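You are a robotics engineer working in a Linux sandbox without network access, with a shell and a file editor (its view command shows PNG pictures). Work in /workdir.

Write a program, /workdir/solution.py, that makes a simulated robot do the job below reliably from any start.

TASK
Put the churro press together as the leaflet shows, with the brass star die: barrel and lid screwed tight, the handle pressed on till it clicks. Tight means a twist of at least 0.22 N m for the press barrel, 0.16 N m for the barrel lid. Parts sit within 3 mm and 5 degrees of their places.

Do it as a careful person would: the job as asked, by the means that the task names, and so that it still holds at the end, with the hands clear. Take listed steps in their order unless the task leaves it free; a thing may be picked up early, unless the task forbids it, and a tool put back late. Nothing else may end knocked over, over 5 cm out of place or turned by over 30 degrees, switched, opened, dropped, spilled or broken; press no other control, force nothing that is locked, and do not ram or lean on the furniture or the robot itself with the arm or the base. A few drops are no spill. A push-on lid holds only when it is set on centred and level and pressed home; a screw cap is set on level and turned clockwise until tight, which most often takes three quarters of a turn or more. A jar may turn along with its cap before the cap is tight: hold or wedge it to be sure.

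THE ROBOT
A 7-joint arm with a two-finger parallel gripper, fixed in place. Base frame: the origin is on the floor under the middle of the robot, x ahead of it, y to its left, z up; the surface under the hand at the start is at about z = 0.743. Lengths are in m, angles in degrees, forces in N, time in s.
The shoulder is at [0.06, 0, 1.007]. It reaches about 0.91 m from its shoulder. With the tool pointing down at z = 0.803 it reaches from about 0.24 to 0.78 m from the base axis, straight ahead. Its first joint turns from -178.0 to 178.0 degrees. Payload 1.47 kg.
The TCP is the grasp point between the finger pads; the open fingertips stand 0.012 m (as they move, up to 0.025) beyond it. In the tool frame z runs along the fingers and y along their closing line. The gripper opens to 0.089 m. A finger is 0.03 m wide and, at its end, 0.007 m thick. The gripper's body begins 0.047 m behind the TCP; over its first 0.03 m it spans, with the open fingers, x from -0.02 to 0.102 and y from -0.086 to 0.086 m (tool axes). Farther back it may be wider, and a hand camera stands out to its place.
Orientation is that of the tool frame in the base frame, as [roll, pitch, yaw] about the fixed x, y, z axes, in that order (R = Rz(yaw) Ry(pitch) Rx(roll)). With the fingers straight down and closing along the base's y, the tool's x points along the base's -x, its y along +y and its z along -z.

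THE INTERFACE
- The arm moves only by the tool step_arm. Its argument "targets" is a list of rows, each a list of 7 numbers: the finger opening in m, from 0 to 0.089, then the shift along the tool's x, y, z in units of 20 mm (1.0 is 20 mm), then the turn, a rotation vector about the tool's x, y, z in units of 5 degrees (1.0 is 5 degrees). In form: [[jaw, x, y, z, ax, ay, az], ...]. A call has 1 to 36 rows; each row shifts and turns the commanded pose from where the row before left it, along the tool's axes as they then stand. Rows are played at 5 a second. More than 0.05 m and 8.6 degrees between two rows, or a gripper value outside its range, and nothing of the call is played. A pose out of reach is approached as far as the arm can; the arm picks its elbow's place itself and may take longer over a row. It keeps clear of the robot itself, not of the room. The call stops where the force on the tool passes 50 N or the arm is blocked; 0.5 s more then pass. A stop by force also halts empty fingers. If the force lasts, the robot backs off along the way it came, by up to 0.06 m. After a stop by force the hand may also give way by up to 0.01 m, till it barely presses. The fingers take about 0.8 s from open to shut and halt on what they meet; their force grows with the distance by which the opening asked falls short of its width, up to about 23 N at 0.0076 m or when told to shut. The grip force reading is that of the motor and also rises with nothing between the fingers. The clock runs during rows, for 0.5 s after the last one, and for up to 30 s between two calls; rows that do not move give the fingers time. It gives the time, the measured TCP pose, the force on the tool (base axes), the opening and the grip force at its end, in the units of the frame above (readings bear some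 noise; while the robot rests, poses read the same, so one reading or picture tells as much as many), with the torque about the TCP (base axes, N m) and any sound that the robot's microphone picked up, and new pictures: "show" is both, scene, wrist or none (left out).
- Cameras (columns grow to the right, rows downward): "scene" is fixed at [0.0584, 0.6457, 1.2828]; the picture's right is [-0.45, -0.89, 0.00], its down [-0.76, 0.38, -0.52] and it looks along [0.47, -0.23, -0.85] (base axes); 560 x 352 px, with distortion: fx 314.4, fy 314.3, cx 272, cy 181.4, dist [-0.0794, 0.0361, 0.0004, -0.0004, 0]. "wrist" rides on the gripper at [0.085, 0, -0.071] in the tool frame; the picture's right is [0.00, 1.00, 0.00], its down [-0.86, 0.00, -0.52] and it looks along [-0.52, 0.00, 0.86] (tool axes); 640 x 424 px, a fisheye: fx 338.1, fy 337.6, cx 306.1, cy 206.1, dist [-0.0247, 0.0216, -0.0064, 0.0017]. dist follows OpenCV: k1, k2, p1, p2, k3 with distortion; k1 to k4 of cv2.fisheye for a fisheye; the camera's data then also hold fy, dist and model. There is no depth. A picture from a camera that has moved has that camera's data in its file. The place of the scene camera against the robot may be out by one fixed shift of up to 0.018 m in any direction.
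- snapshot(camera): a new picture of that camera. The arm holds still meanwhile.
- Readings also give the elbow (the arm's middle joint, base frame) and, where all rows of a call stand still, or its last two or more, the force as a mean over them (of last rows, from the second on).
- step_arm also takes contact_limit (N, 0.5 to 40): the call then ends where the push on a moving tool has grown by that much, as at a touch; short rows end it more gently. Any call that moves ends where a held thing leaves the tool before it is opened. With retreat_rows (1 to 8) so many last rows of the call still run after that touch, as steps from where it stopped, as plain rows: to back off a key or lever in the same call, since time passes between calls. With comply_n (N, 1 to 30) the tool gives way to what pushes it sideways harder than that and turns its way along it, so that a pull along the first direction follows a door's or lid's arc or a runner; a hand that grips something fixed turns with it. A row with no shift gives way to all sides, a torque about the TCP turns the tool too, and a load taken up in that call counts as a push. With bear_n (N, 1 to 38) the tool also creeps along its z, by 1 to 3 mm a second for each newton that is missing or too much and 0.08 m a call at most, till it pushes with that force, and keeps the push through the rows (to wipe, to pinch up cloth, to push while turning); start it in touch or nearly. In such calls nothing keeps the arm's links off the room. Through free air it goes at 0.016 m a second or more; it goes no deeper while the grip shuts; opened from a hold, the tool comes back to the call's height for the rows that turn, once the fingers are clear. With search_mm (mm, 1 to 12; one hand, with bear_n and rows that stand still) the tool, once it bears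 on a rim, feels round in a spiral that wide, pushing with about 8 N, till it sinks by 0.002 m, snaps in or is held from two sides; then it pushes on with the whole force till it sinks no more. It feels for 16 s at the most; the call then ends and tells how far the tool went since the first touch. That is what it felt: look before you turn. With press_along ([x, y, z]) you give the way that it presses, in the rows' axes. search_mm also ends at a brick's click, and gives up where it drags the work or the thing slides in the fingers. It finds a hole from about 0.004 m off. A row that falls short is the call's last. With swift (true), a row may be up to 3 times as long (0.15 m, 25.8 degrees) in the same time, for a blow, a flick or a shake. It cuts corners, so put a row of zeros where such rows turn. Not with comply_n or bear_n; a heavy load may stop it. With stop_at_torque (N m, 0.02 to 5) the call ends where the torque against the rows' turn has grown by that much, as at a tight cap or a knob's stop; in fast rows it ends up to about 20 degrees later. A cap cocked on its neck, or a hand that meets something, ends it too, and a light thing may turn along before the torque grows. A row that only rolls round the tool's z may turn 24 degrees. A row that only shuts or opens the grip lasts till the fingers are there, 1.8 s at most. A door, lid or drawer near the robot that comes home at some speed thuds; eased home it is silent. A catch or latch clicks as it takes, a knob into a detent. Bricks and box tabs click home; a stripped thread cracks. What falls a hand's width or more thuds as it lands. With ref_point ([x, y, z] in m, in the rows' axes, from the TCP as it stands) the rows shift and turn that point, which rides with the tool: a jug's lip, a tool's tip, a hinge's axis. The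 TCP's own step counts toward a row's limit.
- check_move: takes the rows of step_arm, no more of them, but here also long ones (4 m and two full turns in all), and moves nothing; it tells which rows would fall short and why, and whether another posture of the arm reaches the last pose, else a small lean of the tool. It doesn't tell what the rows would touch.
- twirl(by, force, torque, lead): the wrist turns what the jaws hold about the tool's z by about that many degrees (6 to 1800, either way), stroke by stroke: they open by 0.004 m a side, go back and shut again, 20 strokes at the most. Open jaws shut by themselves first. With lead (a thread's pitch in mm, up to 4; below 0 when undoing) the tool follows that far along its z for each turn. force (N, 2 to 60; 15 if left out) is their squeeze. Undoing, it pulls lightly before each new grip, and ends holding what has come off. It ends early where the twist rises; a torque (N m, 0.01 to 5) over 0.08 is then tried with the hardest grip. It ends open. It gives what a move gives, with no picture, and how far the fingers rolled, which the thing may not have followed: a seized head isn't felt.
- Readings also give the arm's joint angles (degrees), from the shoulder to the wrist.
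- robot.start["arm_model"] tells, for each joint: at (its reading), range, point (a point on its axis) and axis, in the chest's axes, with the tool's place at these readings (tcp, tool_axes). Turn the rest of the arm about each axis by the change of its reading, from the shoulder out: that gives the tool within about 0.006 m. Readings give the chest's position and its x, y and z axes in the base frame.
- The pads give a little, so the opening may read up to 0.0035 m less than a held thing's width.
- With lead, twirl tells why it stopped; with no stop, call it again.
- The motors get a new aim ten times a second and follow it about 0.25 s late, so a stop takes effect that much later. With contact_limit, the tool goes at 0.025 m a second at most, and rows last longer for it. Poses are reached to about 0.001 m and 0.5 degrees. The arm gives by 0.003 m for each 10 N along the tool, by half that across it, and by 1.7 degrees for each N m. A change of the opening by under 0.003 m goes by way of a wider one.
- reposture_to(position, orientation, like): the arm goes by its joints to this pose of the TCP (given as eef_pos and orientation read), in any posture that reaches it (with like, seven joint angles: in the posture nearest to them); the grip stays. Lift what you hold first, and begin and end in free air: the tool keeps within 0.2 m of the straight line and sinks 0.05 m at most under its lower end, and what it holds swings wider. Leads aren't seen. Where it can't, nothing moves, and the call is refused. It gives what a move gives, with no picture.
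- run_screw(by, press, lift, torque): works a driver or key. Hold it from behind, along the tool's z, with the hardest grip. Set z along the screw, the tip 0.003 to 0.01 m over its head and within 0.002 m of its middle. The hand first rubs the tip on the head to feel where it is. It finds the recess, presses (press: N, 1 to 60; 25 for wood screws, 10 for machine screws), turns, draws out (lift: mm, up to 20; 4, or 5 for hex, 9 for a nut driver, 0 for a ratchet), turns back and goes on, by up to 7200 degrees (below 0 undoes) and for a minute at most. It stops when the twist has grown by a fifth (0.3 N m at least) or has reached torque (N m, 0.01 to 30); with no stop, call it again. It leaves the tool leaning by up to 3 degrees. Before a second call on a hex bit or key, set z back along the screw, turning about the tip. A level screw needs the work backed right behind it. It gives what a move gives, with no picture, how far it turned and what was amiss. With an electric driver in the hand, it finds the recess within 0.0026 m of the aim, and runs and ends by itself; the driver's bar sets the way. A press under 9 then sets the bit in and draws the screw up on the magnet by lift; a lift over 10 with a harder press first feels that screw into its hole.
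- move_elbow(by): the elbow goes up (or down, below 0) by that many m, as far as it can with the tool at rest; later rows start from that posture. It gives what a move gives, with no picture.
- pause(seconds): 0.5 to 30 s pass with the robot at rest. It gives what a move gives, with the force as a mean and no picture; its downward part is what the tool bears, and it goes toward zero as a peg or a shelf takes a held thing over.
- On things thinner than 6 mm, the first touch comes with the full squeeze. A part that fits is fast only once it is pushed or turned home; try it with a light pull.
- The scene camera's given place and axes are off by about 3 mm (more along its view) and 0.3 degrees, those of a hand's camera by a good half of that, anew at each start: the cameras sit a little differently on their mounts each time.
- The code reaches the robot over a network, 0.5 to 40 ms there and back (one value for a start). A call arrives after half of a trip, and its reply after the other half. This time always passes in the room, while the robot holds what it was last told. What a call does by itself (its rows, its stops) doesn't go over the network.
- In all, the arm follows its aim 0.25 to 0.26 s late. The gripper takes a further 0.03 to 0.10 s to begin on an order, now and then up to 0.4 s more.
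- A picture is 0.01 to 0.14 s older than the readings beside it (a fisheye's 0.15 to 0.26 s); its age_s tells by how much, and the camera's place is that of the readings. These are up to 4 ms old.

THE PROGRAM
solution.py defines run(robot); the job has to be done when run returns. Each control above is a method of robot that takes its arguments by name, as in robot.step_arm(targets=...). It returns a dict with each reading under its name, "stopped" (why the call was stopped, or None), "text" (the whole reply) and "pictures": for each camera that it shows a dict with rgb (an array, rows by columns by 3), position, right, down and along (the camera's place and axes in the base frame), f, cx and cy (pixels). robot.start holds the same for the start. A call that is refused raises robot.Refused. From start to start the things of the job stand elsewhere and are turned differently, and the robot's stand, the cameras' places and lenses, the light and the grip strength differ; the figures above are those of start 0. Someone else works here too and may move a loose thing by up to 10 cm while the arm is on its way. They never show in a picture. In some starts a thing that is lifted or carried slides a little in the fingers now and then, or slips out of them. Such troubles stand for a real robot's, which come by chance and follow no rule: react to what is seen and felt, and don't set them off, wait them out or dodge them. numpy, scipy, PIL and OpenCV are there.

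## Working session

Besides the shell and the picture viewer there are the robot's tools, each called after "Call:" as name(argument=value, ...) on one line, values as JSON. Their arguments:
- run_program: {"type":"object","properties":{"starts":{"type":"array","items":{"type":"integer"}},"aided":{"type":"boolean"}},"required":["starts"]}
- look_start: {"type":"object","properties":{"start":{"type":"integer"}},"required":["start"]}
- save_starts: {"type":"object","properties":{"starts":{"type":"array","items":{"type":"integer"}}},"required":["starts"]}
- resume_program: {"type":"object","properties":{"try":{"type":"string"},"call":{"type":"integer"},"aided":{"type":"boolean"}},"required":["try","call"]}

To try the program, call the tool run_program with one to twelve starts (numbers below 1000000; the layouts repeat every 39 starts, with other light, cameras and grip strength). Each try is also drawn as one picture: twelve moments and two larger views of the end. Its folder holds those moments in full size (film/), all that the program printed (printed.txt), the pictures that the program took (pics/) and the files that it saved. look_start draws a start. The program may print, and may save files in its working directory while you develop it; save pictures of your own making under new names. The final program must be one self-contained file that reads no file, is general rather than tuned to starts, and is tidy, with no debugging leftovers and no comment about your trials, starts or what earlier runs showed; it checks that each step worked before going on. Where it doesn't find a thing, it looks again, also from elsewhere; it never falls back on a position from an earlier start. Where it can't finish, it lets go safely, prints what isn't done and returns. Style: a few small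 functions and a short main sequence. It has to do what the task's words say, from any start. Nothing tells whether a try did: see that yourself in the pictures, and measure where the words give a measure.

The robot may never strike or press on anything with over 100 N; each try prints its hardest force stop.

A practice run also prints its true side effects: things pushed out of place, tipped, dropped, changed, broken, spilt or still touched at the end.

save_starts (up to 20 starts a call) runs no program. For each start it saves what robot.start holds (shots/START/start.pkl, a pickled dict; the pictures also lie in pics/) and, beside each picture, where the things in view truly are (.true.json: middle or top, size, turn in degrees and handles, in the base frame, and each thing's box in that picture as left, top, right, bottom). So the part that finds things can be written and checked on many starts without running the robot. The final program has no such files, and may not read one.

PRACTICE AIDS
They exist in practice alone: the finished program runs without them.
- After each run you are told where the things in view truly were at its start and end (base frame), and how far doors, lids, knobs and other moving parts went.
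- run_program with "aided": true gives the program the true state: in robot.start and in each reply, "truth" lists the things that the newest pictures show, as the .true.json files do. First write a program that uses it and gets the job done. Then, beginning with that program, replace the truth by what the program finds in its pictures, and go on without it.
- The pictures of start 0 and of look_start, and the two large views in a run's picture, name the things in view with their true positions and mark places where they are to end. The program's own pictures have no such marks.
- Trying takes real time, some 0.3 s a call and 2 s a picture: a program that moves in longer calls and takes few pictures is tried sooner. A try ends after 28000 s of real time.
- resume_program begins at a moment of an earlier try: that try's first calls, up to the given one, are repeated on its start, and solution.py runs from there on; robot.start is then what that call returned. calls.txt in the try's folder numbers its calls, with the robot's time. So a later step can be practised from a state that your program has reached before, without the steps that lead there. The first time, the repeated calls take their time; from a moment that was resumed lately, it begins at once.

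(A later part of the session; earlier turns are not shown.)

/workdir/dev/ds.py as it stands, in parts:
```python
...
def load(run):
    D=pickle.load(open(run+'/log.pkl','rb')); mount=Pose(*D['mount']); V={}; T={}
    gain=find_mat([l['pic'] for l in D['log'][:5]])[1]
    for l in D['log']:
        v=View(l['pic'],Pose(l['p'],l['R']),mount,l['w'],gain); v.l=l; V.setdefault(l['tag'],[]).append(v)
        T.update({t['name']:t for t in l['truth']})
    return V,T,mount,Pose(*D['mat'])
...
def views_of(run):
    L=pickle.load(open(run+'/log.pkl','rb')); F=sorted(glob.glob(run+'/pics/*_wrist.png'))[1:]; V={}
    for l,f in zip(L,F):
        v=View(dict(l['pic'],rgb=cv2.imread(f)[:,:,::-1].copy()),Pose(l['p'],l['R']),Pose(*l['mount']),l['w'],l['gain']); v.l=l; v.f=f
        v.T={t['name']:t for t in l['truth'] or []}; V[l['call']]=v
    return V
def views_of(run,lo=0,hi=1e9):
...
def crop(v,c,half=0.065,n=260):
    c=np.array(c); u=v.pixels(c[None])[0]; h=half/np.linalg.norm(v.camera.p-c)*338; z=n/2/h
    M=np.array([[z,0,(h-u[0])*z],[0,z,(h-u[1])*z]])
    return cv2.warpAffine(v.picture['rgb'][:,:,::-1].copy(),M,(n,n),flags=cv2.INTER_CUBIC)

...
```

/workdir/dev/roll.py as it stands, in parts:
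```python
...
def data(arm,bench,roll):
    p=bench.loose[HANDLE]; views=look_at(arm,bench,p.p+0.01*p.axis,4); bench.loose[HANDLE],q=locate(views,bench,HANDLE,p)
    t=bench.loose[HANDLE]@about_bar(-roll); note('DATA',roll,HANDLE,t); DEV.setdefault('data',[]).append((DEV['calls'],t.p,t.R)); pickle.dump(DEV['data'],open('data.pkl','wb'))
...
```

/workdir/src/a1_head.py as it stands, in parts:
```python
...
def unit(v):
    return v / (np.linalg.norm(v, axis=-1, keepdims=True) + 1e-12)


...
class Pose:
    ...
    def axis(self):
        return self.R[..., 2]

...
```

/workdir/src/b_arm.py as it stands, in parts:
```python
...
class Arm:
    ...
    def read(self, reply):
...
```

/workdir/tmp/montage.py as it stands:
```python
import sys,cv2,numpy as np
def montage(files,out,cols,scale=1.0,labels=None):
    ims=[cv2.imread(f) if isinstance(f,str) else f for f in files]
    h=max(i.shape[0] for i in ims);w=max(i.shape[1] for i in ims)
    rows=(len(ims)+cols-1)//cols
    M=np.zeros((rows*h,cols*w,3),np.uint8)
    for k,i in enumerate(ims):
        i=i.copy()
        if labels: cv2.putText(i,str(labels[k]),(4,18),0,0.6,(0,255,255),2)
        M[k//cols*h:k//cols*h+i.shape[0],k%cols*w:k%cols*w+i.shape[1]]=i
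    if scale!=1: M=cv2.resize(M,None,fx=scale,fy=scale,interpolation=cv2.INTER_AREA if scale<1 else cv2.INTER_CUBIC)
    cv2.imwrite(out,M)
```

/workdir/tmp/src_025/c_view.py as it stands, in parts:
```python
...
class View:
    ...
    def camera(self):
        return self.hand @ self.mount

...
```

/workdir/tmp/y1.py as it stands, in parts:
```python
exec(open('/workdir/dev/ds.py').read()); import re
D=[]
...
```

```bash
cd /workdir && cat src/f_act*
```

```text
# ---------------------------------------------------------------- looking about

def travel(arm, bench, goal):
    """Takes the hand to the goal, gently at the end; if there is no way, bars the goal and gives False."""
    arm.lift_elbow()
    route = bench.plan_route(arm, goal)
    if not (route and arm.can_follow(route)):
        note('barred', bool(route), arm.joints)
        bench.barred.append(goal)
        return False
    last = route[-2].p - goal.p
    near = goal.shifted(unit(last) * min(np.linalg.norm(last), 0.05))
    arm.go(*route[:-1], near, step=[0.015] + [0.03] * (len(route) - 2) + [0.02])
    arm.go(goal, step=0.005, contact_limit=12)
    return True


def set_jaw(arm, bench, width):
    """Sets the opening of the empty fingers, drawing back first if they would meet something."""
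    if width != arm.jaw:
        backs, (low, high) = np.arange(0, 0.09, 0.02), sorted((width, arm.width))
        hands = stack([backed(arm.pose, back) for back in backs])
        best = np.argmin(bench.crowding(hands, low, slack=(high - low) / 2) + 150 * backs)
        if best:
            note('backed', backs[best])
            arm.go(within_reach(hands[best]), step=0.015)
        arm.grip(width)


def rise(arm):
    """Draws the hand back along its fingers, then up over everything on the table."""
    arm.lift_elbow()
    if arm.pose.p[2] < TABLE + 0.25:
        arm.move(within_reach(backed(arm.pose, 0.08)), step=0.005, contact_limit=15)
        arm.move(within_reach(arm.pose.shifted(0.02 * UP)), step=0.005, contact_limit=15)
    if arm.stopped and 'force' in arm.stopped and arm.pose.p[2] < TABLE + 0.25:
        raise Trouble('the hand is caught on something')
    arm.move(within_reach(arm.pose.shifted(max(TABLE + 0.34 - arm.pose.p[2], 0) * UP)), step=0.025)


def locate_mat(arm):
    """Finds the mat in the first pictures, else in pictures from all round."""
    found = find_mat(arm.robot.start['pictures'].values())
    for bearing in (0, 50, -50):
        if not found:
            arm.go(Pose(0.3 * level(bearing) + 1.15 * UP, hand_axes(bearing, unit(level(bearing) - UP))))
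            found = find_mat([arm.look().picture])
    if not found:
        raise Trouble('the work mat is not in sight')
    mat, arm.gain = found
    return mat


def survey(arm, mat, attempt):
    """Five views of the mat from above; each attempt takes them from other places."""
    rise(arm)
    arm.unwind()
    arm.jaw, views, out = 0.0, [], mat.R[:, 0]
    middle = mat.p + (0.44 + 0.03 * (attempt % 2)) * UP + 0.04 * min(attempt, 1) * level(137.0 * attempt)
    for ahead, aside, lean in ((-0.07, 0.15, 0.3), (0.07, 0.15, 0.55), (0, 0, 0.45),
                               (-0.07, -0.15, 0.3), (0.07, -0.15, 0.55)):
        R = hand_axes(heading(out), unit(lean * out - UP))
        arm.go(within_reach(Pose(middle + mat.R @ [ahead, aside, 0] - R @ arm.mount.p, R)))
        views.append(arm.look())
    return Survey(views, (find_mat([view.picture for view in views]) or [mat])[0])


def take_stock(arm, bench, attempt):
    """Finds the stand, the parts that are not on it yet, and whatever else lies about."""
    found = survey(arm, bench.mat, attempt)
    stand, quality = found.find_stand()
    note('stand', quality, stand)
    if quality < 0.17:
        raise Trouble('the stand is not in sight')
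    known = bench.loose
    bench.loose = {part: stand @ bench.stand.inverse() @ pose for part, pose in known.items() if bench.at_press(pose)}
    bench.mat, bench.stand = found.mat, stand
    for part in sorted(bench.todo(), key=lambda part: part in bench.dropped):
        pose = bench.loose.get(part) or find_part(found, bench, part, known.get(part))
        if pose or (part in bench.dropped and part is bench.todo()[0]):
            bench.loose[part] = pose or bench.seat(part)
    bench.clutter = found.clutter(bench.things())
    return found.views


def find_part(found, bench, part, last):
    """A part's pose in a survey, or None: where it was last, by what has changed since, or as it is laid out."""
    others = bench.things()
    if part in bench.backgrounds:
        changes = Survey(found.views, found.mat, bench.backgrounds[part])
        pose, quality = changes.refine(part, last, others) if last else (None, 0.0)
        if quality < 0.4:
            fallen = changes.find_fallen(part, others)
            if fallen[1] > max(quality + 0.04, 0.2):
                bench.dropped.add(part)
                pose, quality = fallen
        note('refound', part, quality, pose)
        if quality > 0.2:
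            return pose
    if part not in bench.dropped:
        pose, quality = found.find(part, part.rests, others)
        note('found', part, quality, pose)
        if quality > part.least:
            bench.backgrounds[part] = [view.without(part, pose) for view in found.views]
            return pose
    return None


def look_at(arm, bench, target, count):
    """Views of a point from so many sides."""
    set_jaw(arm, bench, OPEN)
    views = []
    for _ in range(count + 4):
        if travel(arm, bench, bench.plan_look(arm, target, views)):
            views.append(arm.look())
            watch_tall(views[-1], bench)
        if len(views) == count:
            return views
    raise Trouble('there is no way to a good view')


def watch_tall(view, bench):
    """Makes sure that the tall parts in plain view still stand where they were, lest the hand run into one."""
    for part, pose in bench.loose.items():
        if part.height * pose.axis[2] > 0.1 and not bench.at_press(pose):
            points = pose.carry(wire(part.solids, 0.015))
            rays = points[:, None] + (view.camera.p - points)[:, None] * np.linspace(0.05, 0.9, 30)[:, None]
            shown = sample(view.free, view.pixels(points)[None])[0] * (nearest(bench.things(part), rays).min(1) > 0)
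            if shown.mean() > 0.7 and locate([view], bench, part, pose)[1] < 0.1:
                raise Trouble(f'the {part.name} is not where it was')


def calibrate(arm, bench, views):
    """Corrects the camera's place on the hand by fitting the stand to views from all sides."""
    views, before = look_at(arm, bench, bench.stand.p + 0.06 * UP, 3) + views, replace(arm.mount)
    stand, _ = fit_pose(views, STAND.solids, bench.stand, (0.002, 0.002, 0.0002, 0, 0, 1),
                        mount_spread=(0.002, 0.002, 0.002, 0.15, 0.15, 0.15))
    note('calibrated', stand, [round(float(agreement([view], STAND, stand)), 2) for view in views])
    if min(agreement([view], STAND, stand) for view in views) < 0.25:
        arm.mount = before
        raise Trouble('the stand is not where it was')
    bench.stand, arm.calibrated = stand, True


def refit(views, part, guess, spread, others=(), axes=np.eye(3)):
    """The part's pose near a guess, or farther off if that fits badly, and how well the views agree with it."""
    best = guess, 0.0
    for scale in (1, 3, 7):
        if best[1] < 0.45:
            pose, quality = fit_pose(views, part.solids, guess, np.multiply(spread, scale), others, axes=axes)
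            best = max(best, (pose, quality / (1 + 0.05 * scale)), key=score)
    shares = [agreement([view], part, best[0], others) for view in views]
    return best[0], min(max(shares), 1.5 * shares[-1])


def locate(views, bench, part, guess):
    """The same for a part that rests somewhere; one that seems nearly upright is taken to be so."""
    spin, others = 4 if part.period or abs(guess.axis[2]) < 0.9 else 0, bench.things(part)
    pose, quality = refit(views, part, guess, (0.0025, 0.0025, 0.002, 4, 4, spin), others)
    if angle_between(pose.axis, UP) < part.wobble + 4.5 * bench.at_press(pose):
        upright = Pose(pose.p + (pose.axis - UP) * part.height / 2, swing(pose.axis, UP) @ pose.R)
        pose, _ = fit_pose(views, part.solids, upright, (0.0005, 0.0005, 0.0005, 0, 0, spin / 4), others, tries=4)
    if bench.at_press(pose):
        return pose, quality * (part.colour in (GREY, STEEL, WHITE) or colour_share(views, part, pose)[0] > 0.25)
    return pose, quality * np.sqrt(colour_fit(views[-1:], part, pose))


def which_way_up(views, bench, part, pose):
    """Of the poses of a fallen part that look alike from afar, the one that close views bear out best."""
    def evidence(twin):
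        total = np.sum(edge_fits(views, part, twin, bench.things(part)) - 0.22)
        for view in views * (part is HANDLE):       # its socket is a dark hole, its other end is bright
            facing = twin.axis @ unit(view.camera.p - twin.p)
            end = view.pixels(twin.carry(ring(0.0015, part.height * (facing > 0), 6)))
            total += 25 * facing * np.tanh((sample(view.rgb, end[None]).mean() - 45) / 15) * (abs(facing) > 0.3)
        note('twin', part, total, twin)
        return total

    middle, rolls = part.height / 2 * UP, turn(np.outer(np.arange(0, 360, 360 / part.twins), [1, 0, 0]))
    return max((locate(views, bench, part, pose @ Pose(middle - R @ middle, R))[0] for R in rolls), key=evidence)


def locate_press(views, bench, others=()):
    press = with_parts(STAND, bench.fitted)
    pose, quality = refit(views, press, bench.stand, (0.001, 0.001, 0, 0, 0, 1), others)
    note('press', quality, pose)
    if quality < 0.25:
        bench.barred.append(views[-1].hand)
        raise Trouble('the press is not where it was')
    bench.stand = pose


def inspect(arm, bench, part):
    """Looks from two sides how a part that was let go sits on the press."""
    views = look_at(arm, bench, bench.loose[part].p + part.height * UP, 2)
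    locate_press(views, bench, [(part, bench.loose[part])])
    pose, quality = locate(views, bench, part, bench.loose[part])
    note('inspect', part, quality, pose)
    if quality < 0.2:
        bench.barred.append(views[-1].hand)
        bench.lose(part)
        raise Trouble(f'the {part.name} is not where it was let go')
    bench.loose[part] = pose


# ---------------------------------------------------------------- handling

def close_on(arm, bench, hand, width):
    """Goes in along the fingers and grips; if that fails, comes out again, bars the pose and gives False."""
    arm.settle(backed(hand, 0.035))
    outside = arm.pose
    if not arm.feel(0.034 * hand.axis):
        arm.settle(hand)
    note('reached', (hand.p - arm.pose.p) @ hand.R)
    if (hand.p - arm.pose.p) @ hand.axis < 0.0025:
        arm.grip(0.0)
        note('gripped', width, arm.width, np.round(arm.joints).tolist())
        if -0.004 < arm.width - width < 0.002:
            return True
    arm.grip(width + 2 * SLACK)
    arm.go(outside, step=0.01)
    bench.barred.append(hand)
    return False


def take_hold(arm, bench, hand, width):
    set_jaw(arm, bench, width + 2 * SLACK)
    return travel(arm, bench, backed(hand, 0.035)) and close_on(arm, bench, hand, width)


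def let_go(arm, bench):
    bench.held = None
    arm.grip(arm.width + 2 * SLACK)
    arm.go(backed(arm.pose, 0.035), step=0.01)


def free_hand(arm, bench):
    """Puts a part that is still in the fingers down on the mat, or notes that it has slipped out."""
    if bench.held:
        part, grip = bench.held
        with suppress(Trouble, arm.robot.Refused):
            any(arm.holding and travel(arm, bench, bench.plan_rest(arm).shifted(0.02 * UP)) for _ in range(3))
        if arm.holding:
            arm.feel((TABLE - arm.pose.p[2] - 0.02) * UP)
        bench.loose[part], bench.held = arm.pose @ grip.inverse(), None
        if not arm.holding:
            bench.lose(part)
    if arm.holding:
        let_go(arm, bench)


def draw_nearer(arm, bench):
    """Slides the stand a little toward the robot, by its neck, where the arm's reach calls for that."""
    goal = None if bench.drawn else bench.plan_shift()
    note('shift', goal)
    if goal is None:
        return
    yaws = heading(bench.stand.local(goal.p)) + np.array([90.0, -90.0])
    grips = hold(NECK, yaws)
    grip = grips[np.argmin(sum(bench.cost(stand @ grips, NECK.width, STAND) for stand in (bench.stand, goal)))]
    if take_hold(arm, bench, bench.stand @ grip, NECK.width):
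        bench.drawn = True
        arm.move(goal @ grip, step=0.003, twist=1.5, contact_limit=30)
        bench.stand = Pose(arm.pose.p * [1, 1, 0] + TABLE * UP, goal.R)
        let_go(arm, bench)
        locate_press(look_at(arm, bench, bench.stand.p + 0.06 * UP, 2), bench)


def fetch(arm, bench, part):
    """Looks at the part closely and picks it up; True if that grip will do for the press."""
    def relocate():
        bench.loose[part], quality = locate(views, bench, part, bench.loose[part])
        note('located', part, quality, bench.loose[part])
        if quality < 0.15:
            raise Trouble(f'the {part.name} is not where it was')

    if part not in bench.loose:
        raise Trouble(f'the {part.name} is not in sight')
    if any(other.height > 0.1 for other in bench.loose):
        look_at(arm, bench, bench.loose[part].p + 0.11 * UP, 1)
    for _ in range(4):
        views = look_at(arm, bench, bench.loose[part].p + bench.loose[part].axis * part.grip, 2)
        relocate()
        if part.twins > 1 and part in bench.dropped:
            bench.loose[part] = which_way_up(views, bench, part, bench.loose[part])
        grip, width, direct = bench.plan_grasp(part, arm.pose)
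        set_jaw(arm, bench, width + 2 * SLACK)
        if travel(arm, bench, backed(bench.loose[part] @ grip, 0.035)):
            views.append(arm.look())
            relocate()
            if close_on(arm, bench, bench.loose[part] @ grip, width):
                bench.held = part, bench.loose[part].inverse() @ arm.pose
                if not arm.feel(0.03 * UP, 15.0, 0.008):
                    return direct
                if arm.holding:
                    bench.barred.append(arm.pose)
                    let_go(arm, bench)
                raise Trouble(f'the {part.name} did not come up with the hand')
    raise Trouble(f'the {part.name} could not be picked up')


def check_grip(view, part, grip):
    """The grip as the view shows it, for a part may slide in the fingers."""
    spread = 0.0015, 0.0003, 0.002, 0.7, 3, 3 if part.period else 0
    pose, quality = refit([view], part, view.hand @ grip.inverse(), spread, axes=view.hand.R)
    note('held', part, quality, pose, (view.hand.inverse() @ pose).p - grip.inverse().p)
    if quality < 0.2:
        raise Trouble(f'the {part.name} does not sit in the fingers as it should')
    return pose.inverse() @ view.hand


def lower(arm, part, grip, place):
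    """Lowers the held part from over the press to its place, feeling round if it sticks; True if it got there."""
    def over():
        return (arm.pose @ grip.inverse()).p[2] - place.p[2]

    start = part.mouth - part.landing + 0.005
    arm.settle((place @ grip).shifted(start * UP), grip.inverse().p)
    arm.sounds = []
    arm.feel(-(start + 0.002) * UP)
    note('lowered', part, over(), arm.force, arm.stopped)
    if over() > part.give + 0.003 * (part is HANDLE):
        arm.still(3, bear_n=5, search_mm=3, press_along=(-UP @ arm.pose.R).tolist())
        note('searched', part, over(), arm.force, arm.stopped)
        if over() > part.give:
            arm.feel(-(over() + 0.002) * UP)
            note('lowered', part, over(), arm.force, arm.stopped)
    if part is HANDLE and over() < 0.006 and not arm.sounds:
        arm.feel(-0.01 * UP, 14.0)
        note('pressed', part, over(), arm.force, arm.sounds)
    return over() <= part.give


def put_on(arm, bench):
    """Carries the held part to the press, sets it in its place and lets go."""
    part, grip = bench.held
    for attempt in range(5):
        if not travel(arm, bench, bench.plan_hover(bench.plan_place(part, grip, arm.pose) @ grip)):
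            continue
        view = arm.look()
        bench.held = _, grip = part, check_grip(view, part, grip)
        locate_press([view], bench, [(part, view.hand @ grip.inverse())])
        place = bench.plan_place(part, grip, arm.pose)
        aim = place.shifted(0.0007 * (attempt > 1) * level(120.0 * attempt))
        if turn_between((place @ grip).R, arm.pose.R) < 8 and lower(arm, part, grip, aim):
            bench.loose[part], bench.pressed = place, bench.pressed or part is HANDLE
            let_go(arm, bench)
            return inspect(arm, bench, part)
    raise Trouble(f'the {part.name} would not go in')


def test_twist(arm, part):
    """Grips and turns on slowly; True once the thread resists with the part's torque."""
    rest = arm.twist(6)
    arm.grip(0.0)
    for _ in range(24):
        arm.go(Pose(arm.pose.p, turn(-0.7 * UP) @ arm.pose.R))
        twist = arm.twist(4) - rest if arm.torque[2] - rest > 0.7 * part.torque else 0.0
        note('twist', round(arm.torque[2] - rest, 2), '%.2f' % twist)
        if twist > 0.9 * part.torque:
            return True
    return False


def screw(arm, bench, part):
    """Turns a part that sits on its thread clockwise until it is tight."""
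    for _ in range(4):
        hands = bench.seat(part, min(bench.loose[part].p[2] - TABLE, part.landing)) @ hold(part, YAWS)
        hand = hands[np.argmin(bench.cost(hands, part.width, part) + 0.1 * np.abs(posture(hands)[2] + 80))]
        if take_hold(arm, bench, hand, part.width):
            arm.twirl(by=360 * THREAD_LENGTH / THREAD_PITCH + 200, force=20, torque=part.torque,
                      lead=1000 * THREAD_PITCH)
            note('twirled', part, arm.stopped, np.round(arm.joints).tolist(), arm.pose.p[2], arm.width)
            tight = arm.stopped and test_twist(arm, part)
            bench.loose[part] = bench.seat(part)
            let_go(arm, bench)
            inspect(arm, bench, part)
            if tight:
                return
    raise Trouble(f'the {part.name} did not come tight')


def straighten(arm, bench):
    """Turns the handle, where it sits on the rod, along the bridge and presses it home."""
    grips = hold(HANDLE, HANDLE.yaws)
    grip = grips[np.argmin(bench.cost(bench.loose[HANDLE] @ grips, HANDLE.width, HANDLE))]
    if take_hold(arm, bench, bench.loose[HANDLE] @ grip, HANDLE.width):
        place = bench.plan_place(HANDLE, grip, arm.pose)
        arm.go(Pose(arm.pose.p, (place @ grip).R), twist=3)
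        arm.feel(-0.006 * UP, 14.0)
        bench.loose[HANDLE], bench.pressed = place, True
        let_go(arm, bench)
        inspect(arm, bench, HANDLE)


def slide_in(arm, bench):
    """Pushes the dish along the stand's plate toward the pins under the die; from afar, not quite all the way."""
    set_jaw(arm, bench, 0.0)
    for _ in range(4):
        _, start, end = bench.plan_push(bench.loose[DISH].p)
        note('push', _, start and float(angle_between(start.axis, -UP)), bench.offset(DISH))
        if start and travel(arm, bench, backed(start, 0.03)):
            break
    else:
        raise Trouble('there is no way to push the drip dish in')
    way, short = unit(end.p - start.p), 0.016 if np.linalg.norm(end.p - start.p) > 0.045 else 0.004
    arm.settle(backed(start, 0.03))
    if not arm.feel(0.029 * start.axis):
        arm.settle(start)
        if not arm.feel(end.p - start.p - short * way) and short < 0.01:
            arm.feel(0.007 * way, 3.0, 0.001)
        bench.loose[DISH] = bench.seat(DISH).shifted(min((arm.pose.p - end.p) @ way, 0) * way)
    note('pushed', (arm.pose.p - end.p) @ way, arm.force, arm.stopped, arm.joints)
    arm.go(start, backed(start, 0.03), step=0.012)
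    inspect(arm, bench, DISH)


def assemble(arm, bench, part):
    """One step of the leaflet, taken up wherever the part is now."""
    if part in bench.loose and bench.at_press(bench.loose[part]):
        inspect(arm, bench, part)
    if not bench.landed(part):
        if part is DISH:
            bench.plan_entry()
        if not fetch(arm, bench, part):
            raise Trouble(f'the {part.name} has to be stood up first')
        put_on(arm, bench)
    if bench.landed(part) and part.torque:
        screw(arm, bench, part)
    for _ in range(5):
        if part in (HANDLE, DISH) and bench.landed(part) and not bench.seated(part):
            (slide_in if part is DISH else straighten)(arm, bench)
    if not bench.seated(part):
        raise Trouble(f'the {part.name} does not sit right')
    bench.fitted.append(part)
    del bench.loose[part]
    if part is DISH:
        bench.fitted.remove(HANDLE)
        bench.loose[HANDLE] = bench.seat(HANDLE)


def work(arm, bench, attempt):
    """Takes stock of the table, then follows the leaflet from the first step that is not done."""
    free_hand(arm, bench)
    bench.mat = bench.mat or locate_mat(arm)
    views = take_stock(arm, bench, attempt)
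    if not arm.calibrated:
        calibrate(arm, bench, views)
    if not bench.fitted:
        draw_nearer(arm, bench)
    while bench.todo():
        assemble(arm, bench, bench.todo()[0])


def run(robot):
    arm, bench = Arm(robot), Bench()
    for attempt in range(ATTEMPTS):
        try:
            work(arm, bench, attempt)
            break
        except (Trouble, robot.Refused) as trouble:
            note('TROUBLE', trouble)
            print('Taking stock again:', trouble)
    with suppress(Trouble, robot.Refused):
        free_hand(arm, bench)
    with suppress(Trouble, robot.Refused):
        rise(arm)
    left = ', '.join(part.name for part in bench.todo())
    print(f'Not done, still to be fitted: {left}.' if left else 'The churro press is put together.')
```

```bash
cd /workdir && cat dev/roll.py dev/rolldata.py dev/wrap.py dev/ds.py; cat tmp/sum.sh; cat tmp/ed.py; for d in runs/028_*; do echo == $d; ls $d | tr '\n' ' '; echo; grep -E 'DATA|TROUBLE|Trouble' $d/notes.txt | cut -c1-200 | head -20; done
```

```text
# ================= dev: roll the handle over and take views of it
def lay(arm,bench,part,tilt):
    keep=list(TILTS); placings=Bench.placings; TILTS[:]=[(tilt,0.0)]
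    Bench.placings=lambda s,p,g,w:(None,np.array([1e3]))
    try: fetch(arm,bench,part); free_hand(arm,bench)
    finally: TILTS[:]=keep; Bench.placings=placings
def about_bar(a):
    R=turn([a,0,0]); m=0.0098*UP; return Pose(m-R@m,R)
def data(arm,bench,roll):
    p=bench.loose[HANDLE]; views=look_at(arm,bench,p.p+0.01*p.axis,4); bench.loose[HANDLE],q=locate(views,bench,HANDLE,p)
    t=bench.loose[HANDLE]@about_bar(-roll); note('DATA',roll,HANDLE,t); DEV.setdefault('data',[]).append((DEV['calls'],t.p,t.R)); pickle.dump(DEV['data'],open('data.pkl','wb'))
def roll_handle(arm,bench,roll,record=True):
    lay(arm,bench,HANDLE,90)
    if record: data(arm,bench,roll)
    bench.loose[HANDLE]=bench.loose[HANDLE]@about_bar(90)
    lay(arm,bench,HANDLE,0)
    if record: data(arm,bench,roll+90)
def draw_nearer(arm,bench):
    try:
        for k in range(3): roll_handle(arm,bench,90*k)
    except Trouble as e: note('TROUBLE',e); free_hand(arm,bench)
    bench.fitted=list(PARTS)


# ================= dev wrapper
import pickle, time, traceback
TN={'seal':'barrel seal','star die':'star die','barrel':'press barrel','plunger':'press plunger','lid':'barrel lid','handle':'wooden handle','drip dish':'drip dish','stand':'churro press stand'}
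DEV=dict(T={},arm=None,log=[],calls=0,t=0,f=None,last='')
def fmt(a, part):
    if isinstance(a, Part): return a.name
    if isinstance(a, Pose):
        t=DEV['T'].get(TN.get(part.name) if part else 'churro press stand'); s='[%.4f %.4f %.4f t%.1f y%.1f]'%(*a.p,angle_between(a.axis,UP),heading(a.R[:,0]))
        if t and part: s+=' err(%.1f %.1f %.1f) T t%s y%s'%(*(a.p+a.axis*t['size'][2]/2-t['centre'])*1e3,t['tilt'],t['yaw'])
        elif t: s+=' err(%.1f %.1f) y%s'%(*(a.p-0.025*level(t['yaw']+90.)-t['centre'])[:2]*1e3,t['yaw'])
        return s
    if isinstance(a,(float,np.floating)): return '%.4g'%a
    if isinstance(a,np.ndarray): return '('+' '.join('%.1f'%v for v in (a*1e3 if abs(a).max()<0.05 else a))+')'
    return str(a).replace('stopped in row','row').replace('the force on the tool changed by as much as was asked','contact').split('; the commanded')[0][:110]
def note(*a):
    if a[0] is None: return
    part=next((x for x in a if isinstance(x,Part)),None)
    if a[0]=='twist' and DEV['last']=='twist': DEV['f'].write(' %s@%s'%a[1:]+('/%s'%DEV['yaws'].split(',')[-1] if DEV.get('yaws') else ''))
    else: DEV['f'].write('\n%d %.0fs '%(DEV['calls'],DEV['t'])+' '.join(fmt(x,part) for x in a))
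    DEV['last']=a[0]; DEV['f'].flush()
class Spy:
    def __init__(s,r): s.r=r; s.start=r.start; s.Refused=r.Refused
    def __getattr__(s,n):
        def call(**k):
            r=getattr(s.r,n)(**k); DEV['calls']+=1; DEV['t']=r.get('time',DEV['t'])
            if n=='snapshot':
                for t in r.get('truth',[]):
                    o=DEV['T'].get(t['name'])
                    if o and 'divider' not in t['name'] and np.linalg.norm(np.subtract(t['centre'],o['centre']))>0.004 and not (DEV['arm'].jaw==0 and DEV['arm'].width>0.004): note('truth',t['name'],o['centre'],'->',t['centre'],'tilt',t['tilt'])
                    DEV['T'][t['name']]=t
                a=DEV['arm']; p={k:v for k,v in r['pictures'][k['camera']].items() if k!='rgb'}
                DEV['log'].append(dict(call=DEV['calls'],pic=p,p=a.pose.p,R=a.pose.R,w=a.width,truth=r.get('truth'),mount=(a.mount.p,a.mount.R),gain=a.gain))
            elif n=='check_move':
                if r['stopped']: DEV['f'].write('\n  check: '+str(r['stopped'])[:300])
            else:
                if n=='reposture_to': note('reposture',DEV['q'],r['joint angles'])
                if abs(r['joint angles'][2])>80 and abs(DEV.get('q',[0]*7)[2])<=80: note('ELBOW',r['joint angles'])
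                if r.get('heard'): note('heard',r['heard'])
                if r['stopped'] and (not set(k)&{'contact_limit','bear_n','torque'} or 'left the tool' in r['stopped'] or k.get('contact_limit')==12): note('STOP',r['stopped'],np.array(r['eef_pos']).round(3).tolist())
                DEV['q']=r['joint angles']; DEV['yaws']=','.join('%d'%t['yaw'] for t in r.get('truth',[]) if t['name'] in('press barrel','barrel lid','churro press stand') and t['centre'][2]>0.77)
            return r
        return call
_init=Arm.__init__; _move=Arm.move; _run=run
def init(s,r): DEV['arm']=s; _init(s,r)
def move(s,*g,**k):
    ok=_move(s,*g,**k)
    e=np.linalg.norm(s.pose.p-g[-1].p); a=Rotation.from_matrix(s.pose.R.T@g[-1].R).magnitude()*57.3
    if ok and (e>0.007 or a>2): note('SHORT',e,a,DEV['q'],'model roll',float(posture(g[-1])[2]),'stretch',float(stretch(g[-1])))
    return ok
Arm.__init__=init; Arm.move=move
def run(robot):
    DEV['f']=open('notes.txt','w')
    try: _run(Spy(robot))
    except Exception: note('CRASH'); DEV['f'].write(traceback.format_exc()); print(traceback.format_exc()[-400:])
    note('end','cpu',time.process_time()); pickle.dump(DEV['log'],open('log.pkl','wb'))
import sys,glob,pickle,os,numpy as np,cv2
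sys.path.insert(0,'/workdir/tmp')
from montage import montage
exec(''.join(open(f).read() for f in sorted(glob.glob('/workdir/src/*.py'))))
np.set_printoptions(precision=4,suppress=True,linewidth=200)
RUNS=sorted(glob.glob('/workdir/runs/01[45]_*'))
def load(run):
    D=pickle.load(open(run+'/log.pkl','rb')); mount=Pose(*D['mount']); V={}; T={}
    gain=find_mat([l['pic'] for l in D['log'][:5]])[1]
    for l in D['log']:
        v=View(l['pic'],Pose(l['p'],l['R']),mount,l['w'],gain); v.l=l; V.setdefault(l['tag'],[]).append(v)
        T.update({t['name']:t for t in l['truth']})
    return V,T,mount,Pose(*D['mat'])
def true_stand(T):
    s=T['churro press stand']; p=np.array([*s['centre'][:2],TABLE])+0.025*level(s['yaw']+90.0)
    return Pose(p,turn(s['yaw']*UP))
def overlay(v,solids,pose,zoom=4,half=None,gap=0.004):
    P,_=outline(solids,pose.local(v.camera.p),gap); u=v.pixels(pose.carry(P))
    c=(u.min(0)+u.max(0))/2; h=half or int((u.max(0)-u.min(0)).max()/2+10)
    z=zoom if half else 440/(2*h)
    M=np.array([[z,0,(h-c[0])*z],[0,z,(h-c[1])*z]]); n=int(round(2*h*z))
    im=cv2.warpAffine(v.picture['rgb'][:,:,::-1].copy(),M,(n,n),flags=cv2.INTER_CUBIC)
    fr=sample(v.free,u[None])[0]>0.9
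    for q,f in zip(u@M[:,:2].T+M[:,2],fr): cv2.circle(im,(int(q[0]*16),int(q[1]*16)),20,(255,255,0) if f else (255,0,255),-1,cv2.LINE_AA,4)
    return im
def use_given(V,m):
    for vs in V.values():
        for v in vs: v.hand=camera_pose(v.picture)@m.inverse()
def edge_report(items,span=0.004,minn=60):
    """items: (view, solids, pose). Hough over the two offsets of each edge."""
    acc={}; d=np.arange(-span,span+1e-9,0.0002); D1,D2=np.meshgrid(d,d,indexing='ij')
    for v,solids,pose in items:
        eye=pose.local(v.camera.p)
        for si,s in enumerate(solids):
            P,Tn=s.edges(eye,0.003)
            rays=P[:,None]+unit(eye-P)[:,None]*np.geomspace(0.0004,0.13,40)[:,None]
            ok=distance(solids,rays).min(1)>-0.0001; P,Tn=P[ok],Tn[ok]
            if not len(P): continue
            W=pose.carry(P); u=v.pixels(W); n=unit(v.pixels(W+1e-5*Tn@pose.R.T)-u)[:,::-1]*[1,-1]
            G=np.stack([((v.pixels(W+e)-u)*n).sum(-1) for e in 1e-5*np.eye(3)],-1)/1e-5@pose.R
            st=np.arange(-16,16.01,0.25); S=v.edge_strength(u[:,None]+st[:,None]*n[:,None],n[:,None])
            pk=np.zeros_like(S); c=(S[:,1:-1]>S[:,:-2])&(S[:,1:-1]>=S[:,2:]); pk[:,1:-1]=c*S[:,1:-1]**2/(S[:,1:-1]**2+25)
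            pk=ndimage.gaussian_filter1d(pk,2.0,axis=1)*5.0
            fr=sample(v.free,u[None])[0]>.9
            for p,t,g,row in zip(P[fr],Tn[fr],G[fr],pk[fr]):
                q=p-s.centre
                if s.bore is not None:
                    e1=unit(q*[1,1,0])
                    if abs(t[2])>.9: key=(si,'side',round(np.hypot(*q[:2]),4),0); e2=0*UP
                    else: key=(si,'ring',round(np.hypot(*q[:2]),4),round(p[2],4)); e2=UP
                else:
                    k=int(np.argmax(abs(t)))
                    if k==2: continue
                    j=1-k; e1=np.eye(3)[j]*np.sign(q[j]); e2=UP; key=(si,'xy'[j],round(abs(p[j]) if abs(s.centre[j])<1e-6 else p[j],4),round(p[2],4))
                a=acc.setdefault(key,[0,0]); a[0]=a[0]+np.interp(D1*(g@e1)+D2*(g@e2),st,row); a[1]+=1
    for key,(A,n) in sorted(acc.items()):
        if n<minn: continue
        A=A/n; Z=A-2e3*D2**2; i,j=np.unravel_index(Z.argmax(),A.shape); c=len(d)//2; i0=A[:,c].argmax()
        print('  ',*key,'n',n,'now %.2f'%A[c,c],'| out %+.1f up %+.1f -> %.2f'%(d[i]*1e3,d[j]*1e3,A[i,j]),'| out only %+.1f -> %.2f'%(d[i0]*1e3,A[i0,c]))
def load_cal(run):
    V,T,m,mat=load(run); f='/workdir/tmp/cal_'+os.path.basename(run)+'.pkl'
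    if not os.path.exists(f):
        s,q=fit_pose(V['cal']+V['survey'],STAND.solids,true_stand(T),(.002,.002,.0002,0,0,1),(),(.002,.002,.002,.15,.15,.15),tries=16)
        pickle.dump((m.p,m.R,s.p,s.R),open(f,'wb'))
    m.p,m.R,sp,sR=pickle.load(open(f,'rb'))
    return V,T,m,mat,Pose(sp,sR)

TN={'seal':'barrel seal','star die':'star die','barrel':'press barrel','plunger':'press plunger','lid':'barrel lid','handle':'wooden handle','drip dish':'drip dish','stand':'churro press stand'}
NOTES=[]
def note(*a): NOTES.append(a)
def views_of(run):
    L=pickle.load(open(run+'/log.pkl','rb')); F=sorted(glob.glob(run+'/pics/*_wrist.png'))[1:]; V={}
    for l,f in zip(L,F):
        v=View(dict(l['pic'],rgb=cv2.imread(f)[:,:,::-1].copy()),Pose(l['p'],l['R']),Pose(*l['mount']),l['w'],l['gain']); v.l=l; v.f=f
        v.T={t['name']:t for t in l['truth'] or []}; V[l['call']]=v
    return V
def views_of(run,lo=0,hi=1e9):
    run=run if '/' in run else '/workdir/runs/'+run
    L=pickle.load(open(run+'/log.pkl','rb')); F=sorted(glob.glob(run+'/pics/*_wrist.png'),key=lambda f:int(os.path.basename(f).split('_')[0]))[1:]; V={}; mount=None; T={}
    for l,f in zip(L,F):
        T=dict(T,**{t['name']:t for t in l['truth'] or []})
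        if lo<=l['call']<=hi:
            v=View(dict(l['pic'],rgb=cv2.imread(f)[:,:,::-1].copy()),Pose(l['p'],l['R']),Pose(*l['mount']),l['w'],l['gain']); v.l=l; v.f=f
            v.T=T; V[l['call']]=v
    return V
def crop(v,c,half=0.065,n=260):
    c=np.array(c); u=v.pixels(c[None])[0]; h=half/np.linalg.norm(v.camera.p-c)*338; z=n/2/h
    M=np.array([[z,0,(h-u[0])*z],[0,z,(h-u[1])*z]])
    return cv2.warpAffine(v.picture['rgb'][:,:,::-1].copy(),M,(n,n),flags=cv2.INTER_CUBIC)

class FakeArm(Arm):
    def __init__(s,pose,joints,width,mount): s.pose,s.joints,s.width,s.mount,s.jaw=pose,joints,width,mount,0.0
def bench_of(run,lo,hi,fitted):
    sv=list(views_of(run,lo,hi).values())[-5:]
    b=Bench(); b.mat=find_mat([v.picture for v in sv])[0]; S=Survey(sv,b.mat); b.stand=S.find_stand()[0]; b.fitted=PARTS[:fitted]
    for p in b.todo():
        pose,q=S.find(p,p.rests,b.things())
        if q>0.2: b.loose[p]=pose
    b.clutter=S.clutter(b.things()); return b,sv
#!/bin/bash
# brief of a batch
for d in /workdir/runs/$1_*; do echo "== $(basename $d) $(tail -1 $d/notes.txt | cut -c1-40)"; grep -E "${2:-TROUBLE|STOP|SHORT|barred|route|ELBOW|CRASH|Error|check:|searched|reposture|heard [^s]}" $d/notes.txt | cut -c1-${3:-170} | head -${4:-14}; done
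def sub(f, a, b, n=1):
    f='/workdir/src/'+f if '/' not in f else f
    s=open(f).read(); assert s.count(a)>=1 and (n==0 or s.count(a)==n), (f,a,s.count(a)); open(f,'w').write(s.replace(a,b))
def func(f, name, new):
    """replace a def (top level or method) by new text"""
    import re
    f='/workdir/src/'+f; L=open(f).read().split('\n')
    i=[k for k,l in enumerate(L) if re.match(r'\s*def %s\('%name,l)]; assert len(i)==1,(name,i); i=i[0]
    ind=len(L[i])-len(L[i].lstrip()); j=i+1
    while j<len(L) and (not L[j].strip() or len(L[j])-len(L[j].lstrip())>ind): j+=1
    while not L[j-1].strip(): j-=1
    if not new:
        while j<len(L) and not L[j].strip(): j+=1
    open(f,'w').write('\n'.join(L[:i]+(new.strip('\n').split('\n') if new else [])+L[j:]))
== runs/028_start0
calls.txt data.pkl film film.png log.pkl notes.txt pics printed.txt solution.py 
98 147s DATA 0 handle [0.5190 0.3678 0.7909 t89.7 y147.3] err(0.5 -0.1 -0.0) T t90 y-45.0
162 240s DATA 90 handle [0.5118 0.3522 0.7546 t90.0 y-59.5] err(-0.2 -0.5 0.6) T t90 y-60.0
228 326s DATA 90 handle [0.5087 0.3538 0.7911 t89.9 y57.6] err(-0.2 -0.9 0.1) T t90 y-142.0
297 437s DATA 180 handle [0.2359 0.3295 0.7659 t180.0 y149.9] err(-0.1 0.5 2.4) T t180 y150.0
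364 538s DATA 180 handle [0.1862 0.5986 0.7913 t90.2 y117.9] err(-1.4 0.5 0.3) T t90 y180.0
379 558s TROUBLE the handle is out of reach
== runs/028_start1
calls.txt data.pkl film film.png log.pkl notes.txt pics printed.txt solution.py 
94 139s DATA 0 handle [0.5715 0.3385 0.7909 t89.9 y-95.4] err(0.1 0.1 -0.1) T t90 y120.0
161 244s DATA 90 handle [0.5881 0.3314 0.7544 t90.0 y120.6] err(1.1 0.0 0.4) T t90 y120.0
231 338s DATA 90 handle [0.5657 0.3281 0.7906 t90.0 y-72.0] err(-0.8 -0.3 -0.4) T t90 y-90.0
255 383s TROUBLE the handle is not where it was
== runs/028_start10
calls.txt data.pkl film film.png log.pkl notes.txt pics printed.txt solution.py 
101 146s DATA 0 handle [0.2011 0.3985 0.7910 t89.7 y143.6] err(0.6 -0.3 0.0) T t90 y-180.0
169 241s DATA 90 handle [0.1965 0.4091 0.7547 t90.0 y149.8] err(0.2 1.0 0.7) T t90 y-30.0
231 328s DATA 90 handle [0.1919 0.3880 0.7919 t89.7 y-124.6] err(0.3 -0.5 0.9) T t90 y-90.0
292 417s TROUBLE a move fell short: None
== runs/028_start19
calls.txt data.pkl film film.png log.pkl notes.txt pics printed.txt solution.py 
99 137s DATA 0 handle [0.5014 -0.0568 0.7913 t89.9 y-22.5] err(-0.3 -0.3 0.4) T t90 y-99.0
160 223s TROUBLE a move fell short: None
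== runs/028_start28
calls.txt data.pkl film film.png log.pkl notes.txt pics printed.txt solution.py 
102 148s DATA 0 handle [0.5031 0.2840 0.7910 t89.7 y-36.9] err(-0.3 0.1 0.0) T t90 y-60.0
125 196s TROUBLE the handle is not where it was
== runs/028_start33
calls.txt data.pkl film film.png log.pkl notes.txt pics printed.txt solution.py 
100 145s DATA 0 handle [0.2818 0.4316 0.7908 t90.2 y31.2] err(-0.4 -0.4 -0.3) T t90 y-30.0
164 239s DATA 90 handle [0.2372 0.4869 0.7550 t90.0 y150.5] err(0.0 0.8 1.0) T t90 y150.0
230 325s DATA 90 handle [0.2257 0.4679 0.7909 t89.6 y99.9] err(0.1 -1.1 -0.1) T t90 y-138.0
252 370s TROUBLE the handle is not where it was
== runs/028_start7
calls.txt data.pkl film film.png log.pkl notes.txt pics printed.txt solution.py 
92 132s DATA 0 handle [0.2999 -0.3102 0.7906 t90.5 y23.4] err(-0.4 -0.2 -0.5) T t90 y30.0
111 168s TROUBLE a move fell short: None
```

```bash
cd /workdir && for s in 7 19 28 1; do echo == $s; tail -22 runs/028_start$s/notes.txt | cut -c1-220; echo; done
```

```text
== 7
16 17s found star die 0.4487 [0.4847 0.0502 0.7428 t4.7 y-44.9] err(2.5 -1.5 -0.3) T t0 y-8.0
16 17s found barrel 0.5561 [0.4214 -0.0200 0.7417 t0.5 y-45.0] err(3.0 -0.9 -1.3) T t0 y-21.0
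16 17s found plunger 0.6986 [0.6128 -0.0274 0.7424 t0.2 y-45.0] err(1.9 -0.2 -0.6) T t0 y30.0
16 17s found lid 0.6744 [0.4249 -0.4604 0.7419 t2.6 y-45.0] err(1.2 0.2 -0.6) T t0 y-65.0
16 17s found handle 0.516 [0.2932 -0.4145 0.7399 t2.2 y97.9] err(1.5 0.2 -2.6) T t4 y98.0
16 17s found drip dish 0.5294 [0.3719 -0.3369 0.7417 t4.0 y-45.0] err(1.1 -0.3 -0.8) T t0 y49.0
33 52s calibrated [0.4995 -0.2402 0.7430 t0.0 y119.6] err(0.2 0.3) y120.0 [0.63, 0.57, 0.54, 0.46, 0.53, 0.54, 0.5, 0.47]
48 72s located handle 0.4516 [0.2925 -0.4145 0.7411 t0.0 y98.3] err(0.5 0.5 -1.4) T t4 y98.0
48 72s plan handle 1000 0
48 72s rescue handle 12.2 38
54 83s located handle 0.3399 [0.2923 -0.4145 0.7415 t0.0 y97.8] err(0.3 0.5 -1.0) T t4 y98.0
63 93s reached (0.1 -0.2 -0.1)
64 94s gripped 0.022 0.0222 [-51.0, 48.0, -20.0, 82.0, 22.0, 90.0, 4.0]
65 96s rest handle 2.692 [0.3034 -0.3096 0.7905 t90.0 y-150.0] err(2.3 100.1 37.5) T t4 y98.0
77 113s truth wooden handle [0.292, -0.415, 0.753] -> [0.291, -0.315, 0.791] tilt 90
92 132s DATA 0 handle [0.2999 -0.3102 0.7906 t90.5 y23.4] err(-0.4 -0.2 -0.5) T t90 y30.0
107 150s located handle 0.3437 [0.2963 -0.3228 0.7910 t90.2 y-80.5] err(0.5 1.5 0.0) T t90 y30.0
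107 150s plan handle 1026 68
107 150s rescue handle 47 53
111 168s SHORT 0.02989 0.2582 [-81.7, -28.7, 24.5, 180.0, -34.3, -13.7, -137.4] model roll -78.3 stretch 0
111 168s TROUBLE a move fell short: None
114 174s end cpu 36.98

== 19
70 98s reached (0.7 0.3 0.4)
71 99s gripped 0.022 0.0219 [6.0, 18.0, 2.0, 132.0, -39.0, 50.0, -39.0]
72 101s rest handle 2.268 [0.5050 -0.0554 0.7905 t90.0 y-90.0] err(37.0 -13.9 37.5) T t0 y-102.0
84 118s truth wooden handle [0.468, -0.031, 0.753] -> [0.502, -0.046, 0.791] tilt 90
99 137s DATA 0 handle [0.5014 -0.0568 0.7913 t89.9 y-22.5] err(-0.3 -0.3 0.4) T t90 y-99.0
114 156s located handle 0.4236 [0.5113 -0.0474 0.7914 t90.1 y-126.7] err(-1.2 -1.8 0.4) T t90 y-99.0
114 156s plan handle 1025 68
114 156s rescue handle 33.5 53
118 176s ELBOW [79.8, -14.0, -89.7, 168.7, 8.0, -25.6, 154.4]
120 177s located handle 0.3471 [0.5113 -0.0474 0.7913 t90.1 y-118.0] err(-1.2 -1.8 0.3) T t90 y-99.0
137 192s reached (-0.8 0.5 0.6)
138 193s gripped 0.022 0.0211 [109.0, -22.0, -115.0, 163.0, 20.0, -31.0, 143.0]
139 195s rest handle 2.494 [0.5050 -0.0450 0.7430 t0.0 y90.0] err(3.0 1.0 -37.5) T t90 y-99.0
151 214s truth wooden handle [0.502, -0.046, 0.791] -> [0.506, -0.045, 0.754] tilt 90
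154 220s ELBOW [-52.9, 85.6, 95.8, 103.7, 95.6, -94.5, -175.5]
154 220s SHORT 0.002717 73.31 [-52.9, 85.6, 95.8, 103.7, 95.6, -94.5, -175.5] model roll -125.8 stretch 0
155 220s SHORT 0.003989 72.81 [-53.0, 85.4, 95.7, 104.1, 95.7, -94.4, -175.6] model roll -125.8 stretch 0
160 223s SHORT 0.01979 104.1 [-52.8, 85.2, 95.5, 104.6, 95.5, -94.5, -175.1] model roll -124.9 stretch 0
160 223s TROUBLE a move fell short: None
162 226s SHORT 0.0497 0.5657 [-53.0, 81.6, 97.4, 104.1, 99.0, -95.1, -175.3] model roll -51.73 stretch 0
164 228s SHORT 0.2083 0 [-52.7, 78.7, 98.3, 102.8, 102.0, -95.4, -175.2] model roll -51.4 stretch 0
164 228s end cpu 40.34

== 28
16 16s found barrel 0.6004 [0.2311 0.2930 0.7412 t0.3 y45.0] err(2.0 -0.3 -1.8) T t0 y-111.0
16 16s found plunger 0.676 [0.2728 0.5010 0.7412 t0.2 y45.0] err(0.9 -0.3 -1.8) T t0 y-73.0
16 16s found lid 0.563 [0.5832 0.3196 0.7423 t1.2 y45.0] err(0.4 1.5 -0.2) T t0 y10.0
16 16s found handle 0.5679 [0.5045 0.4677 0.7419 t4.5 y113.2] err(0.8 0.3 -0.6) T t0 y-66.0
16 16s found drip dish 0.5347 [0.4527 0.1978 0.7405 t2.7 y45.0] err(1.1 0.8 -2.0) T t0 y-131.0
33 52s calibrated [0.3686 0.4059 0.7429 t0.0 y-56.0] err(-0.1 -0.1) y-56.0 [0.53, 0.53, 0.54, 0.53, 0.54, 0.59, 0.53, 0.46]
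48 73s located handle 0.5194 [0.5031 0.4668 0.7420 t0.0 y113.5] err(0.1 -0.2 -0.5) T t0 y-66.0
48 73s plan handle 1006 0
48 73s rescue handle 9.5 23
55 88s located handle 0.4858 [0.5029 0.4669 0.7426 t0.0 y113.5] err(-0.1 -0.1 0.1) T t0 y-66.0
72 104s reached (0.3 0.3 -0.2)
73 105s gripped 0.022 0.0221 [39.0, 43.0, 2.0, 90.0, 30.0, 44.0, 85.0]
74 107s rest handle 3.767 [0.5033 0.2846 0.7905 t90.0 y-60.0] err(5.5 -191.5 37.5) T t0 y-66.0
87 127s truth wooden handle [0.503, 0.467, 0.753] -> [0.509, 0.275, 0.791] tilt 90
102 148s DATA 0 handle [0.5031 0.2840 0.7910 t89.7 y-36.9] err(-0.3 0.1 0.0) T t90 y-60.0
118 170s located handle 0.3457 [0.5167 0.2813 0.7899 t90.0 y-61.3] err(-1.4 1.0 -1.1) T t90 y-60.0
118 170s plan handle 1023 68
118 170s rescue handle 39 45
125 196s located handle 0.1162 [0.5165 0.2814 0.7900 t90.0 y-51.4] err(-1.4 4.0 -1.0) T t90 y-27.0
125 196s TROUBLE the handle is not where it was
126 201s ELBOW [148.4, 14.0, -122.8, 166.6, -26.0, -27.3, -152.1]
128 204s end cpu 37.28

== 1
118 187s located handle 0.4512 [0.5847 0.3348 0.7890 t89.1 y-146.8] err(-0.6 0.9 -1.9) T t90 y120.0
129 198s reached (0.1 -0.1 0.2)
130 199s gripped 0.022 0.0213 [69.0, 40.0, -45.0, 129.0, -34.0, -30.0, -128.0]
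131 201s rest handle 4.757 [0.5768 0.3290 0.7430 t0.0 y90.0] err(0.8 -0.0 -37.5) T t90 y120.0
145 221s truth wooden handle [0.576, 0.329, 0.791] -> [0.578, 0.326, 0.754] tilt 90
161 244s DATA 90 handle [0.5881 0.3314 0.7544 t90.0 y120.6] err(1.1 0.0 0.4) T t90 y120.0
177 267s located handle 0.4491 [0.5789 0.3276 0.7450 t0.0 y120.8] err(0.9 1.6 1.5) T t90 y120.0
177 267s plan handle 1000 0
177 267s rescue handle 5.6 23
183 277s located handle 0.4671 [0.5787 0.3274 0.7459 t0.0 y120.3] err(0.7 1.4 2.4) T t90 y120.0
200 293s reached (-0.2 -0.1 0.5)
201 294s gripped 0.022 0.0206 [27.0, 43.0, -2.0, 88.0, 30.0, 55.0, 66.0]
202 296s rest handle 2.263 [0.5716 0.3379 0.7905 t90.0 y-60.0] err(-1.1 2.8 36.5) T t90 y120.0
215 315s truth wooden handle [0.578, 0.326, 0.754] -> [0.576, 0.333, 0.791] tilt 90
231 338s DATA 90 handle [0.5657 0.3281 0.7906 t90.0 y-72.0] err(-0.8 -0.3 -0.4) T t90 y-90.0
247 360s located handle 0.309 [0.5831 0.3361 0.7909 t90.0 y-125.6] err(-2.8 -0.4 -0.1) T t90 y-90.0
247 360s plan handle 1016 68
247 360s rescue handle 33.9 38
247 360s backed 0.02
255 383s located handle 0.1238 [0.5831 0.3361 0.7908 t89.9 y163.5] err(-2.7 -0.5 -0.2) T t90 y-90.0
255 383s TROUBLE the handle is not where it was
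259 393s end cpu 59.32
```

```bash
cd /workdir && cat tmp/y1.py; cat > tmp/z1.py <<'E'
exec(open('/workdir/dev/ds.py').read())
rows=[]
for run in sorted(glob.glob('/workdir/runs/028_*')):
    D=pickle.load(open(run+'/data.pkl','rb')); V=views_of(run)
    for call,p,R in D:
        pose=Pose(p,R)
        if abs(R[2,0])>0.5: continue
        vs=[v for c,v in V.items() if c<=call][-4:]
        ims=[]
        for v in vs:
            c=pose.p+0.01*pose.axis
            im=crop(v,c,0.026,240); f=pose.axis@unit(v.camera.p-c)
            cv2.putText(im,'%s f%.2f'%(run[-2:],f),(3,16),0,0.55,(0,255,255),1); ims.append(im)
        rows.append(np.hstack(ims))
cv2.imwrite('/workdir/tmp/z1.png',np.vstack(rows))
print(len(rows))
E
python tmp/z1.py
```

```text
exec(open('/workdir/dev/ds.py').read()); import re
D=[]
for run in sorted(glob.glob('/workdir/runs/027_*')):
    calls=[l['call'] for l in pickle.load(open(run+'/log.pkl','rb'))]
    for line in open(run+'/notes.txt'):
        m=re.match(r'(\d+) \d+s DATA (\d) (\S+) (\S+)',line)
        if m: D.append((run,[k for k in calls if k<=int(m[1])][-4:],int(m[2]),float(m[3])))
pickle.dump(D,open('/workdir/tmp/roll.pkl','wb')); print([(d[0][-7:],d[2],d[3]) for d in D])
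rows=[]
for run,c,k,t in D:
    vs=list(views_of(run,c[0],c[-1]).values()); T=vs[-1].T['wooden handle']
    im=np.hstack([crop(v,T['centre'],0.02,90) for v in vs]); cv2.putText(im,'%d'%t,(0,12),0,.45,(0,255,255)); rows.append(im)
rows+=[rows[0]*0]*(-len(rows)%5)
cv2.imwrite('/workdir/tmp/a.png',np.vstack([np.hstack([np.pad(r,((0,4),(0,6),(0,0))) for r in rows[i:i+5]]) for i in range(0,len(rows),5)]))
5
```

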